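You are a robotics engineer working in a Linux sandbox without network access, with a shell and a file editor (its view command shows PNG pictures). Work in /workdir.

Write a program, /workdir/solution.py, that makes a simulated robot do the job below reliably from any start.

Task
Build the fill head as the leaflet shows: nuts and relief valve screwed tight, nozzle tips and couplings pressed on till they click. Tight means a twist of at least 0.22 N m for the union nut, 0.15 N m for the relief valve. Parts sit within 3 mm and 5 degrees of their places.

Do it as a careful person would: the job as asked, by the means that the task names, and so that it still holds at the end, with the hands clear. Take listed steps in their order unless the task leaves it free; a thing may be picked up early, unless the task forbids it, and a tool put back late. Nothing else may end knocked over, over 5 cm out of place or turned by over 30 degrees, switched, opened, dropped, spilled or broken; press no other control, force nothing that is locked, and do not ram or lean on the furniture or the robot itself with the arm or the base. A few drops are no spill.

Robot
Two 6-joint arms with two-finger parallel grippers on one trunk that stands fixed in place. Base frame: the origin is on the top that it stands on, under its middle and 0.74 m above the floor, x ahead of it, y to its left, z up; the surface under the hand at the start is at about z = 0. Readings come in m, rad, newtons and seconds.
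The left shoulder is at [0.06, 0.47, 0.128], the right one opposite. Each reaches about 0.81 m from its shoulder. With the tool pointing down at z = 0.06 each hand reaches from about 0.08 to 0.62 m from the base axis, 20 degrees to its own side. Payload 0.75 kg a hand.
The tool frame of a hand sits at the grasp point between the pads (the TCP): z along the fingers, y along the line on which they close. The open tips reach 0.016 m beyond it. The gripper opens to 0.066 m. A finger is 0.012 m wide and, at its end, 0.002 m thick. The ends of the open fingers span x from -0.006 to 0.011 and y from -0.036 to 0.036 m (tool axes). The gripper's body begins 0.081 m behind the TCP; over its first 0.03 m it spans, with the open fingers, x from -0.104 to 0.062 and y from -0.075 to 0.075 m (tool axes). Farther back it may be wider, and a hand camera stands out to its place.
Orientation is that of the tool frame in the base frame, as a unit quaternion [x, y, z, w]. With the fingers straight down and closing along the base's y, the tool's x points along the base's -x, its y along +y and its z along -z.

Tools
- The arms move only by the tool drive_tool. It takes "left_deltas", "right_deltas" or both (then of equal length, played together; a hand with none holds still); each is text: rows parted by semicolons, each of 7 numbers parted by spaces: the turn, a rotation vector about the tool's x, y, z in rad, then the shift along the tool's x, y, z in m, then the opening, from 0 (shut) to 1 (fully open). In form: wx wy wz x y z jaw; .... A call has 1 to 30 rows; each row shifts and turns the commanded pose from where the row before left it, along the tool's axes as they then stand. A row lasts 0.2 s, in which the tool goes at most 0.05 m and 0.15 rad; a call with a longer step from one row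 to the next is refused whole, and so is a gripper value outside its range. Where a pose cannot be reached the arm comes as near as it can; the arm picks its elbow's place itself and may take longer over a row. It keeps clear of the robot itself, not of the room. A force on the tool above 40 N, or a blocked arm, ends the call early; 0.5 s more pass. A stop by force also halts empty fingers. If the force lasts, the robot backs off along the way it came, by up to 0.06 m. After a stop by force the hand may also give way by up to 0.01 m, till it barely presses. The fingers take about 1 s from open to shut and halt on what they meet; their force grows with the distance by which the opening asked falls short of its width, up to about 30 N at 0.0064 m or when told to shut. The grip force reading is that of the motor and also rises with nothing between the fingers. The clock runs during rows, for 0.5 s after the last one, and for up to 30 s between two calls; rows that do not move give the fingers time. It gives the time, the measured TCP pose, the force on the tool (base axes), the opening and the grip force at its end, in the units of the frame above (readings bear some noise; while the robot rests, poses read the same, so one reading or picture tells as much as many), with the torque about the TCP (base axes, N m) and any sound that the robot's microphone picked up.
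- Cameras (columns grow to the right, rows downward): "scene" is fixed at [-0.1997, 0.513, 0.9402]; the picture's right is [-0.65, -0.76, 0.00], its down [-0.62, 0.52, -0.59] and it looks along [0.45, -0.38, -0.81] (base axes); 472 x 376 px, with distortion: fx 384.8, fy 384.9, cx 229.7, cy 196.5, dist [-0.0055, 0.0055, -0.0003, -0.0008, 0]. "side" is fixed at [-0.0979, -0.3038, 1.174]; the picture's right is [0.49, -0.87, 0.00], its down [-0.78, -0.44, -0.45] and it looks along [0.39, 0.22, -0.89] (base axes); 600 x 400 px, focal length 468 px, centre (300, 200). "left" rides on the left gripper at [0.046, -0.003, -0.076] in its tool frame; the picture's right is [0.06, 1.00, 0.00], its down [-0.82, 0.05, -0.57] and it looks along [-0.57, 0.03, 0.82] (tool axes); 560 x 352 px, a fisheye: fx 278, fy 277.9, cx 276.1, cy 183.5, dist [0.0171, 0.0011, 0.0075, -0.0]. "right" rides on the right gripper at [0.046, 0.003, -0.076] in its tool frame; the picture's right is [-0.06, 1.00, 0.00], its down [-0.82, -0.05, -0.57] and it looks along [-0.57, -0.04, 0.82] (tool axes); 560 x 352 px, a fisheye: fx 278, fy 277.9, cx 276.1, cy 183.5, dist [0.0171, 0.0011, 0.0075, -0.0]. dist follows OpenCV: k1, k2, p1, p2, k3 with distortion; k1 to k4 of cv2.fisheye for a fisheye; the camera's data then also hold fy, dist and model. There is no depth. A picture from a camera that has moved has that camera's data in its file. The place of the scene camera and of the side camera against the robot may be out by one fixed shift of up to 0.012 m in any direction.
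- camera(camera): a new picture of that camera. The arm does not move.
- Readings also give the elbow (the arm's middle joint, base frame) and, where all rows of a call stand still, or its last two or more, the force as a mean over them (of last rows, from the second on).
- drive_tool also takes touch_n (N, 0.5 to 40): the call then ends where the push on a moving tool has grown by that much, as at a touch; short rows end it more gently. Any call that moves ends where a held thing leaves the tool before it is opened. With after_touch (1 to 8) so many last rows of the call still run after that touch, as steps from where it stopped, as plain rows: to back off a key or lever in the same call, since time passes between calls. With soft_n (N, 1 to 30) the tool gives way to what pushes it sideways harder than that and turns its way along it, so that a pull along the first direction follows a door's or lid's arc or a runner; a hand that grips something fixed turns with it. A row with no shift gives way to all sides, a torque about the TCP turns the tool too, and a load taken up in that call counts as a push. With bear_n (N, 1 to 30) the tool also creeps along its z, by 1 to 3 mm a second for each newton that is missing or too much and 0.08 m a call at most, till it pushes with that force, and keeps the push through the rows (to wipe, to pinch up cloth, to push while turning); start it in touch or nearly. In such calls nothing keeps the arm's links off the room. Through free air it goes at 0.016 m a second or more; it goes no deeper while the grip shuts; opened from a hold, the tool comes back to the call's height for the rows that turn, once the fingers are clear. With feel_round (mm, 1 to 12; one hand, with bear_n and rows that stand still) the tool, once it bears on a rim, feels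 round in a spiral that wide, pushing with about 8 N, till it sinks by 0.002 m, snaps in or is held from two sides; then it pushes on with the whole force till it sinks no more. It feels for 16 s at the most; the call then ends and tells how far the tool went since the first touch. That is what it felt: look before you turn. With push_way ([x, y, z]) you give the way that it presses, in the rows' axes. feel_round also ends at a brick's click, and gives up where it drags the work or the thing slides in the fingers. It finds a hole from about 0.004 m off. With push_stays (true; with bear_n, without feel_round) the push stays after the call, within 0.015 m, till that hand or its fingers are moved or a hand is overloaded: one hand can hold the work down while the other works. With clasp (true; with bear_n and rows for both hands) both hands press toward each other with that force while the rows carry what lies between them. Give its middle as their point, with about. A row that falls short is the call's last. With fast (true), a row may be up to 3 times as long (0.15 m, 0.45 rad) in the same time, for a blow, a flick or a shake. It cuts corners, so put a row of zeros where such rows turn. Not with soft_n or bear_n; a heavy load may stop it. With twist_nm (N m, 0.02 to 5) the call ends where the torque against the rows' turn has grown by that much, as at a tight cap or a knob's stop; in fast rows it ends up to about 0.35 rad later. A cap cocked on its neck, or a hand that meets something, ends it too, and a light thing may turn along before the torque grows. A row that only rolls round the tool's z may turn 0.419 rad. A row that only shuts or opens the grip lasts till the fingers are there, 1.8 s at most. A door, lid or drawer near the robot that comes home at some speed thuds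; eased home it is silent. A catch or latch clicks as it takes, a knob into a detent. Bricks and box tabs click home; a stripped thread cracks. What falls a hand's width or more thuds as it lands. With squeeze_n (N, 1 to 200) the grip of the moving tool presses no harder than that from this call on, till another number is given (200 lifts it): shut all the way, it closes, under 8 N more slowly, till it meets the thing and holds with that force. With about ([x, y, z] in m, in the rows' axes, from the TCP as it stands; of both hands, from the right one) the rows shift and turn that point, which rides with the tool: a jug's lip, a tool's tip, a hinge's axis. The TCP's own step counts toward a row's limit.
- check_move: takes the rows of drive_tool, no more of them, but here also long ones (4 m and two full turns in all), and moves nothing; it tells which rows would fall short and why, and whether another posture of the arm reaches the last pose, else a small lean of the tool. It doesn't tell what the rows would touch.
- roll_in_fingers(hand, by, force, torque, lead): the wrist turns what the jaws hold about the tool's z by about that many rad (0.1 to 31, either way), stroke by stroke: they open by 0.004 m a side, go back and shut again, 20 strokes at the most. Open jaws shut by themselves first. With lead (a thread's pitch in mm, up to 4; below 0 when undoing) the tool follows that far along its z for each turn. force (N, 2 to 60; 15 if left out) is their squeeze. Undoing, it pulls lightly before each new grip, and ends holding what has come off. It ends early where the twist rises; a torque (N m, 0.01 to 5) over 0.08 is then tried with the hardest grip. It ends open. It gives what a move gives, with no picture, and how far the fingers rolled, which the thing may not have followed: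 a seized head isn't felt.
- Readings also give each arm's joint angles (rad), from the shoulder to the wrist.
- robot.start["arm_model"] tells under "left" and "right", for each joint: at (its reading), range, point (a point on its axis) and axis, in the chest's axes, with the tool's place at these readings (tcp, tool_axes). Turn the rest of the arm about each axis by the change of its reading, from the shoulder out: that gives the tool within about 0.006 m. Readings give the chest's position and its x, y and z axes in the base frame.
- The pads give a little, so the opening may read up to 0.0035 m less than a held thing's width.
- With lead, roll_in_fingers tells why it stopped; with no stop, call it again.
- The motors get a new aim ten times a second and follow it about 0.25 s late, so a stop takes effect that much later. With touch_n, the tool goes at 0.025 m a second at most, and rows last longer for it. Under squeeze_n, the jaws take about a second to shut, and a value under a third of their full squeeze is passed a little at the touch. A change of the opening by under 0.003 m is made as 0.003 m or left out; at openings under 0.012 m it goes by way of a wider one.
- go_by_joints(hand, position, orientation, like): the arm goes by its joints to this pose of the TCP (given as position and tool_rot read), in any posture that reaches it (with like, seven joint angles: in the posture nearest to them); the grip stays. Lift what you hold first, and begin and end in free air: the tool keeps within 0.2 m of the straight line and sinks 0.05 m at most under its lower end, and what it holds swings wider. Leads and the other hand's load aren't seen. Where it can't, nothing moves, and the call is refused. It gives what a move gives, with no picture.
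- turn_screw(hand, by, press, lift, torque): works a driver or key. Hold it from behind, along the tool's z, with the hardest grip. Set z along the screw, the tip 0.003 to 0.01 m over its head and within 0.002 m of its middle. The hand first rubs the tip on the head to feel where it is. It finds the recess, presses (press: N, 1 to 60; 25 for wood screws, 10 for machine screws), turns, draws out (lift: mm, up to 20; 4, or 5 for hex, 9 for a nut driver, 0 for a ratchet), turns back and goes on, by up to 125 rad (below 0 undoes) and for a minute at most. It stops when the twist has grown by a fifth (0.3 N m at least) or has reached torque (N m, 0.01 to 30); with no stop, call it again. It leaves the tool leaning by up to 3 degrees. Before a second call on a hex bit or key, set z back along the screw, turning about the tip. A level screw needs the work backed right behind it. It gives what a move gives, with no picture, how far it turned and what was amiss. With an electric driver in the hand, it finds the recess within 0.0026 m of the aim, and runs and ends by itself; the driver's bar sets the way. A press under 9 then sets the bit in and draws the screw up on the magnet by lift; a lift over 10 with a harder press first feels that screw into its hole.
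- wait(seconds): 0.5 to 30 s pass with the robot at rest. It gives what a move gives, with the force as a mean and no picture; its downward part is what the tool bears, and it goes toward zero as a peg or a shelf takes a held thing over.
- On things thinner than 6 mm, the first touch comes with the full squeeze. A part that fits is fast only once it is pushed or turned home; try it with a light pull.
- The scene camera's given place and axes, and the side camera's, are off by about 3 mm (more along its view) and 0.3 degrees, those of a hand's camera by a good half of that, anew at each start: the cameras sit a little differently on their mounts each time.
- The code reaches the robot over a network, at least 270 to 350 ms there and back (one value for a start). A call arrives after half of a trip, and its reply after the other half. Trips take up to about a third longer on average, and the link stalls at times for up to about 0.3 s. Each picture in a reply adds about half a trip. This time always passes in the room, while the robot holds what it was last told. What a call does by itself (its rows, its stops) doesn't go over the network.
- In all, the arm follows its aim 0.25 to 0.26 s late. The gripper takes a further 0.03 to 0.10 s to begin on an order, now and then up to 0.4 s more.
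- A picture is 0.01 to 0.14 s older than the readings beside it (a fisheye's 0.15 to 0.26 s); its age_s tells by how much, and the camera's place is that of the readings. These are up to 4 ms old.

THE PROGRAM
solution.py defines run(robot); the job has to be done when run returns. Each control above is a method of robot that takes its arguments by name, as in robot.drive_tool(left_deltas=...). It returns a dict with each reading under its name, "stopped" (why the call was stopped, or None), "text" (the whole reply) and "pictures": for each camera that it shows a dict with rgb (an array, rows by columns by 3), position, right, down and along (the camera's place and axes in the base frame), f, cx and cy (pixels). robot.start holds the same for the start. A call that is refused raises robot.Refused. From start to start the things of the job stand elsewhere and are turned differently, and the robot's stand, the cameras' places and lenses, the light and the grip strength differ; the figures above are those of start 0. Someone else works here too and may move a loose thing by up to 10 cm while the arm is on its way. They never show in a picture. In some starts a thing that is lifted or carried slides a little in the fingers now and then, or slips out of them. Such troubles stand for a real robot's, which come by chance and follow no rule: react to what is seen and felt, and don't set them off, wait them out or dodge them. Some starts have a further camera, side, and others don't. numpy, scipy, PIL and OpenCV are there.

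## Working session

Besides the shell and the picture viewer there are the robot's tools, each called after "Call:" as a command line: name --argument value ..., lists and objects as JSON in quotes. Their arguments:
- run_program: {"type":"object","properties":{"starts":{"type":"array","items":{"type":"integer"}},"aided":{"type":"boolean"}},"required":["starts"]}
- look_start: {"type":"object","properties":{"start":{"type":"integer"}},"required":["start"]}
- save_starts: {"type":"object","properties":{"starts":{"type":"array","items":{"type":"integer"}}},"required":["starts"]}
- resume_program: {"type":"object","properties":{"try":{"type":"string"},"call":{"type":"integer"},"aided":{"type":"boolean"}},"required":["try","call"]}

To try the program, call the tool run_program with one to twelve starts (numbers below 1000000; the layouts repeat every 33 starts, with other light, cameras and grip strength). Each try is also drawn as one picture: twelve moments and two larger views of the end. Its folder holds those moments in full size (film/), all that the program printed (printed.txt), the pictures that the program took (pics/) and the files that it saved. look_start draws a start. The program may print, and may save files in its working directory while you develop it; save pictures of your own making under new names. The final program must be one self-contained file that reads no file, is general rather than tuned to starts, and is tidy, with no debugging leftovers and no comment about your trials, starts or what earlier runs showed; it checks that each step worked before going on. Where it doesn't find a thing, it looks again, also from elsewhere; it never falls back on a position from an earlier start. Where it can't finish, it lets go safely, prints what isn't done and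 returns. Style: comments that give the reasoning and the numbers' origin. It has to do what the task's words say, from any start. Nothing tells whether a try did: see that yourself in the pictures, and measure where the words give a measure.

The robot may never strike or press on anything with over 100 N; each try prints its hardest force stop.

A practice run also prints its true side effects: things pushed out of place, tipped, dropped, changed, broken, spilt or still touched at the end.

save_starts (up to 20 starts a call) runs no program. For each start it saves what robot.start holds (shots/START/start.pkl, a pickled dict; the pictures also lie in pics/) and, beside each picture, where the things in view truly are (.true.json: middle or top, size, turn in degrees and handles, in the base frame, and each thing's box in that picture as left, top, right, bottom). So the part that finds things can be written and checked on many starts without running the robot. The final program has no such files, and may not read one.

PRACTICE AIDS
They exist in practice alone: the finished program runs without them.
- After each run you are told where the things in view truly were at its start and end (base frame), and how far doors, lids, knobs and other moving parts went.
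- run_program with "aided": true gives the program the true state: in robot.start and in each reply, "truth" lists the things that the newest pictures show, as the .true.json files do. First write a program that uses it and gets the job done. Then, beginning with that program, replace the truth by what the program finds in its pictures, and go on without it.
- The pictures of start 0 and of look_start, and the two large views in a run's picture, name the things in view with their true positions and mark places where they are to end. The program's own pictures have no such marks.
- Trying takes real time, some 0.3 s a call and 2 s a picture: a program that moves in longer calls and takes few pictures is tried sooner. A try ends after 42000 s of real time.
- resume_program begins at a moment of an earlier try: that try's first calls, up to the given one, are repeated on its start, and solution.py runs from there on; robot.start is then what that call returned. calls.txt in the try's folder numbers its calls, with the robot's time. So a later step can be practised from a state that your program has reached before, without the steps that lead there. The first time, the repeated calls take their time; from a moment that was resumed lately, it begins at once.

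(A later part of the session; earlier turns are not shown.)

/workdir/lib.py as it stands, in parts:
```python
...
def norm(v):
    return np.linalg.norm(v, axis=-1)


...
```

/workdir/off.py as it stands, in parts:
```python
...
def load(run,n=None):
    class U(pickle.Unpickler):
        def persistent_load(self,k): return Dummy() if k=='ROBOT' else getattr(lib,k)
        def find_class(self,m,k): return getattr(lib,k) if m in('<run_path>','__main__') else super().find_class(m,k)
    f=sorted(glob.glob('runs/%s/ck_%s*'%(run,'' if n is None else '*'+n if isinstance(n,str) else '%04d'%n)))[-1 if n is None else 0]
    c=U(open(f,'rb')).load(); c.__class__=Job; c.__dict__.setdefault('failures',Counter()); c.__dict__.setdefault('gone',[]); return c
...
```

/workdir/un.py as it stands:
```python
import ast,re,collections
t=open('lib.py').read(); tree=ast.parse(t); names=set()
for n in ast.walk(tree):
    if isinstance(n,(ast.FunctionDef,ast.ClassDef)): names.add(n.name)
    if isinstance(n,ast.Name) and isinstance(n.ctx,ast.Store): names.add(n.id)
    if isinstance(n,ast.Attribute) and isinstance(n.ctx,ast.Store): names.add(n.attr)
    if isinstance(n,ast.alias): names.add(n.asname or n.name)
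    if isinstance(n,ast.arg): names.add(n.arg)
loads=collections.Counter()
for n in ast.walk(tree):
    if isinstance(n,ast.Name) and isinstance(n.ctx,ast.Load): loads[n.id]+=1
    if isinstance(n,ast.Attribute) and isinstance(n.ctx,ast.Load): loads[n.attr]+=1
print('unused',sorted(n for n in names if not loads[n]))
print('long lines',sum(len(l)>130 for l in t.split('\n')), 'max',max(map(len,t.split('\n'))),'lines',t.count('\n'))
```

View /workdir/v/end070.png

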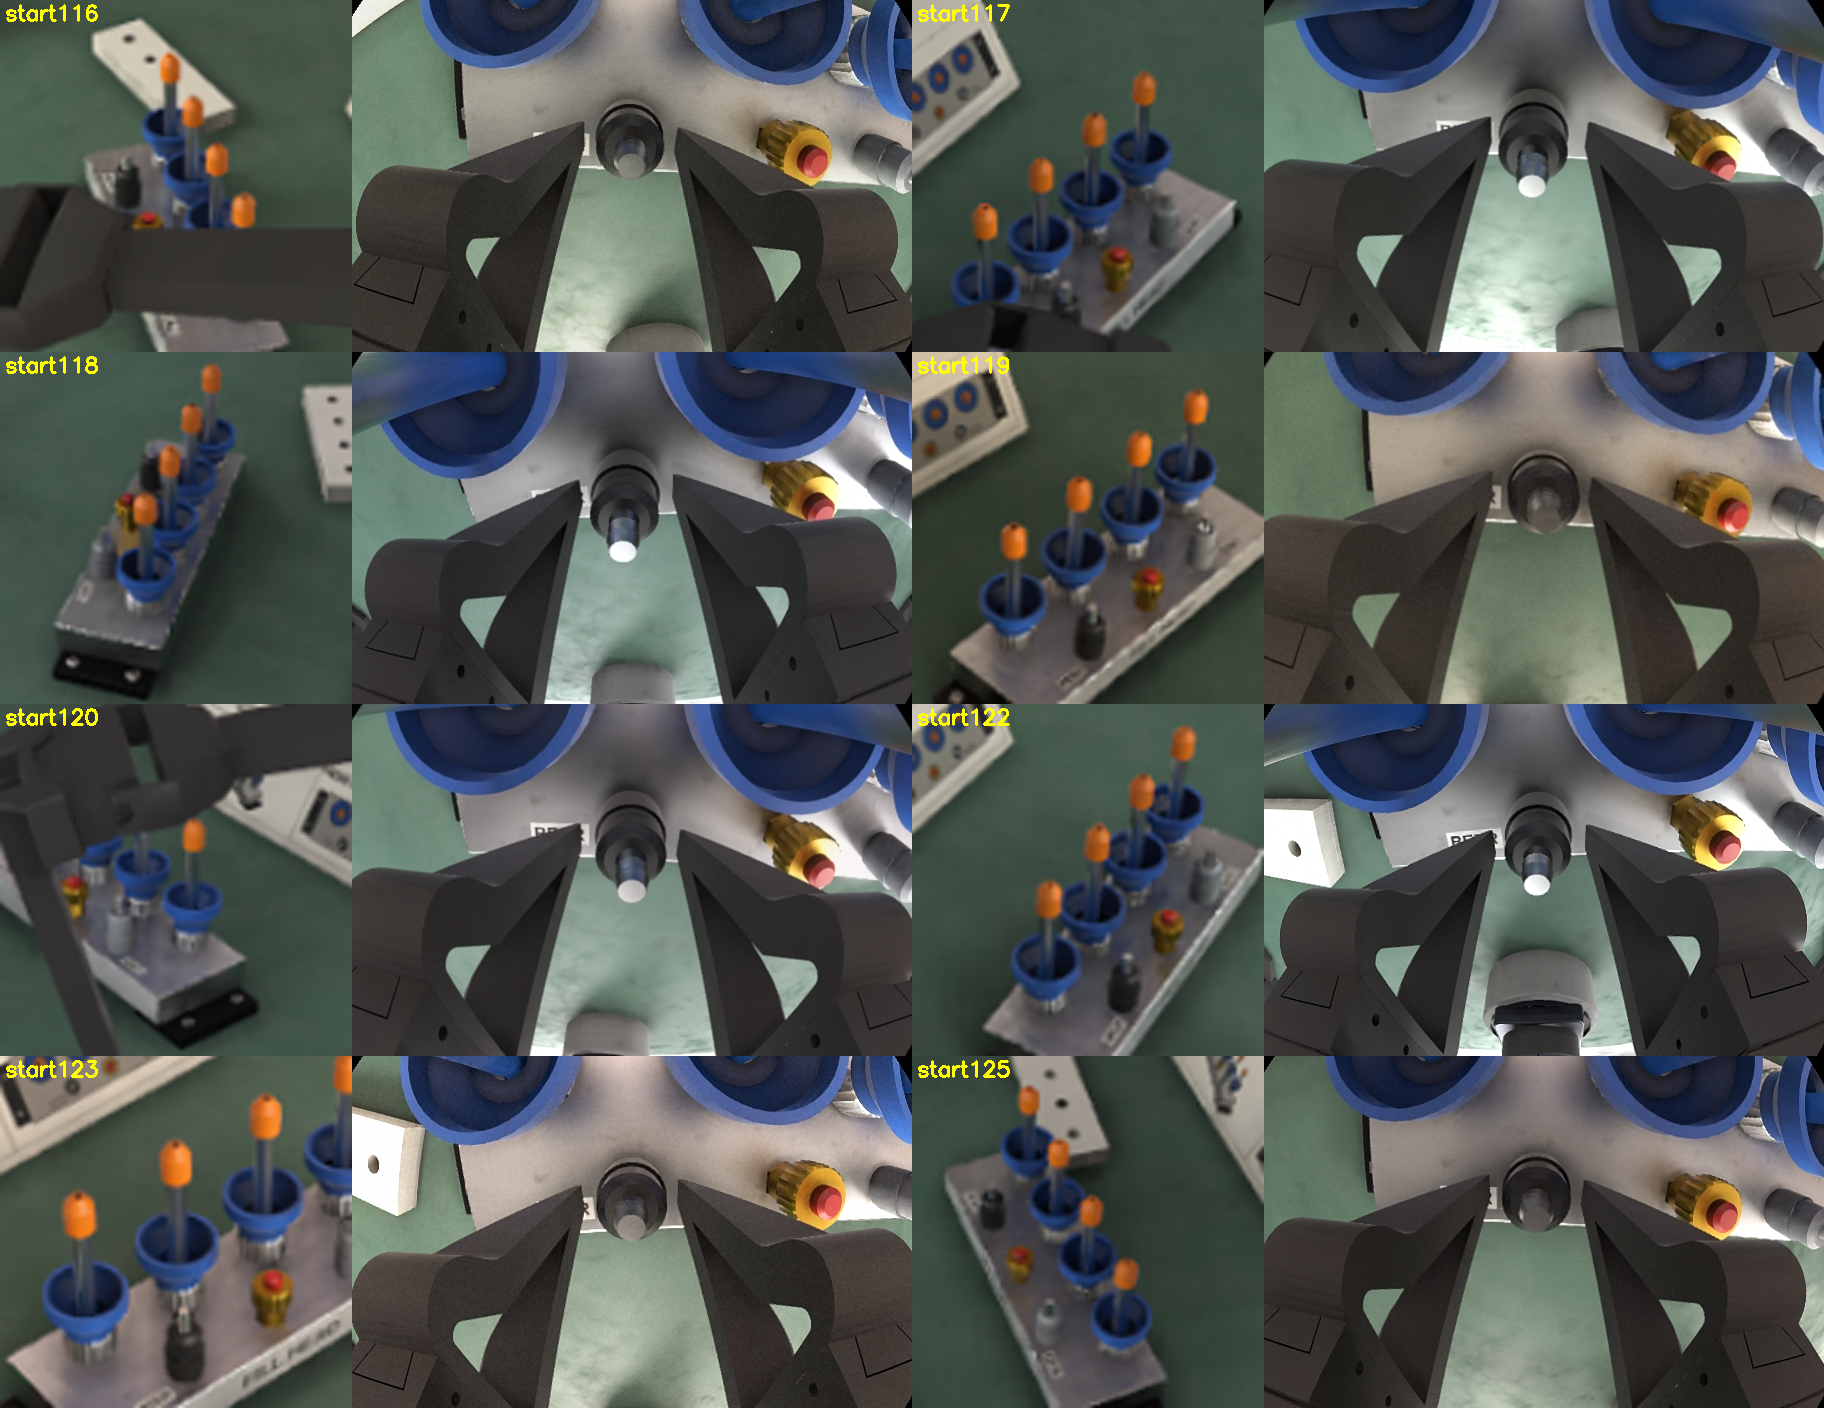

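```bash
cd /workdir && python - <<'EOF' 2>/dev/null
import glob,os,json,cv2,numpy as np
d='runs/070_start117'; num=lambda p:int(os.path.basename(p).split('_')[0]); P=sorted(glob.glob(d+'/pics/*.png'),key=num)
sel=[]
for p in P:
    j=json.load(open(p[:-3]+'json')); pos=np.array(j['position']); 
    if 'left' not in p and 'right' not in p: continue
    v=np.array([0.332,-0.015,0.16])-pos
    if np.linalg.norm(v)<0.135 and abs(v@j['right'])<0.02 and v@j['along']>0.06:
        hsv=cv2.cvtColor(cv2.imread(p)[40:220,200:360],cv2.COLOR_BGR2HSV)
        if ((abs(hsv[...,0].astype(int)-11)<7)&(hsv[...,1]>130)).sum()>500: sel.append(p)
print([num(p) for p in sel])
ims=[]
for p in sel[:32]:
    im=cv2.imread(p)[20:240,170:390].copy(); cv2.putText(im,os.path.basename(p)[:-4],(3,215),0,.55,(0,255,255),2); ims.append(im)
ims+=[0*ims[0]]*(-len(ims)%8)
cv2.imwrite('v/m.png',np.vstack([np.hstack(ims[i:i+8]) for i in range(0,len(ims),8)]))
EOF
```

```text
[1292, 1307, 1313, 1335, 1337, 1340, 1349, 1366, 1369, 1371, 1376, 1396, 1398, 1489, 1504, 1507, 1509, 1527]
```

View /workdir/v/m.png

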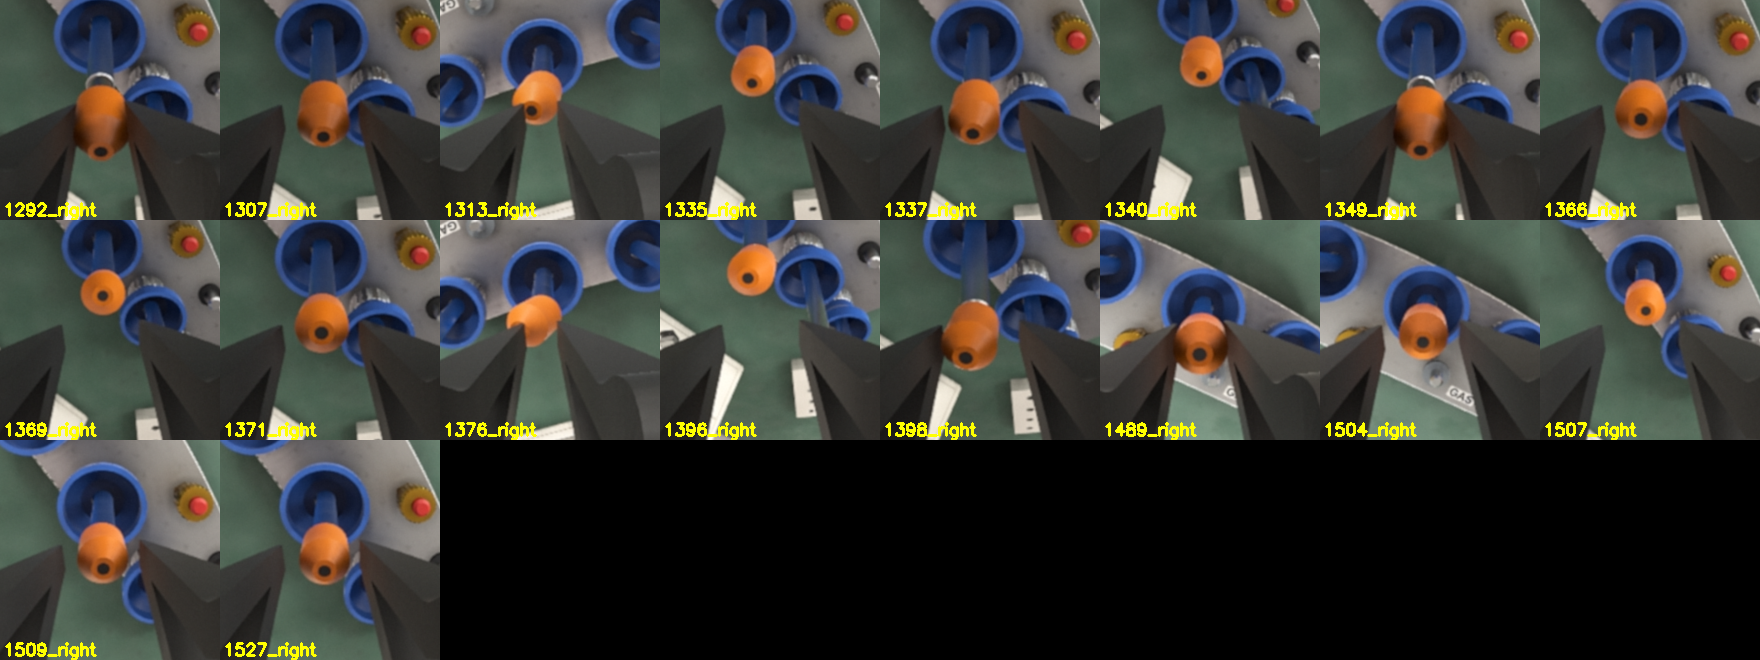

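```bash
cd /workdir && cmp solution.py final_069.py && cmp solution.py runs/070_start125/solution.py && cmp solution.py runs/069_start105/solution.py && echo same; grep -nE "open\(|pickle|imread|imwrite|truth|np\.load|os\." solution.py; grep -n "print(" solution.py; grep -nE "^(import|from) " solution.py; python un.py 2>/dev/null; cat runs/069_*/printed.txt runs/070_*/printed.txt | sed 's/^[^:]*: //' | sort | uniq -c; rm -rf runs/070_*/pics
```

```text
same
954:    The readings differ from the truth by degrees. A Kalman filter, fed by pictures of the
2330:                    print(f"{seat.name}: {trouble}")
2353:                print(trouble)
2362:        print(trouble)
2365:    print("Not done: " + ", ".join(left) if left else "The fill head is complete.")
14:import re
15:from collections import Counter, namedtuple
16:from copy import copy
17:from functools import lru_cache
18:from itertools import islice, product
20:import cv2
21:import numpy as np
22:from scipy.ndimage import binary_dilation, binary_erosion, label
23:from scipy.spatial import ConvexHull
24:from scipy.spatial.transform import Rotation
unused ['_']
long lines 0 max 129 lines 2365
     16 The fill head is complete.
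      1 out of the right arm's reach
      2 the coupling has slipped out of the fingers
      1 the coupling is not where it was
      1 the nozzle tip 3 doesn't click
      1 the nozzle tip 3 has come off
      1 the nozzle tip is not where it was
      1 the nozzle tip lies another way round
      4 the relief valve has slipped out of the fingers
      1 the relief valve is not where it was
      1 the relief valve lies another way round
      2 the robot doesn't let the right arm go there
      1 the union nut has slipped out of the fingers
      3 the union nut is not where it was
```

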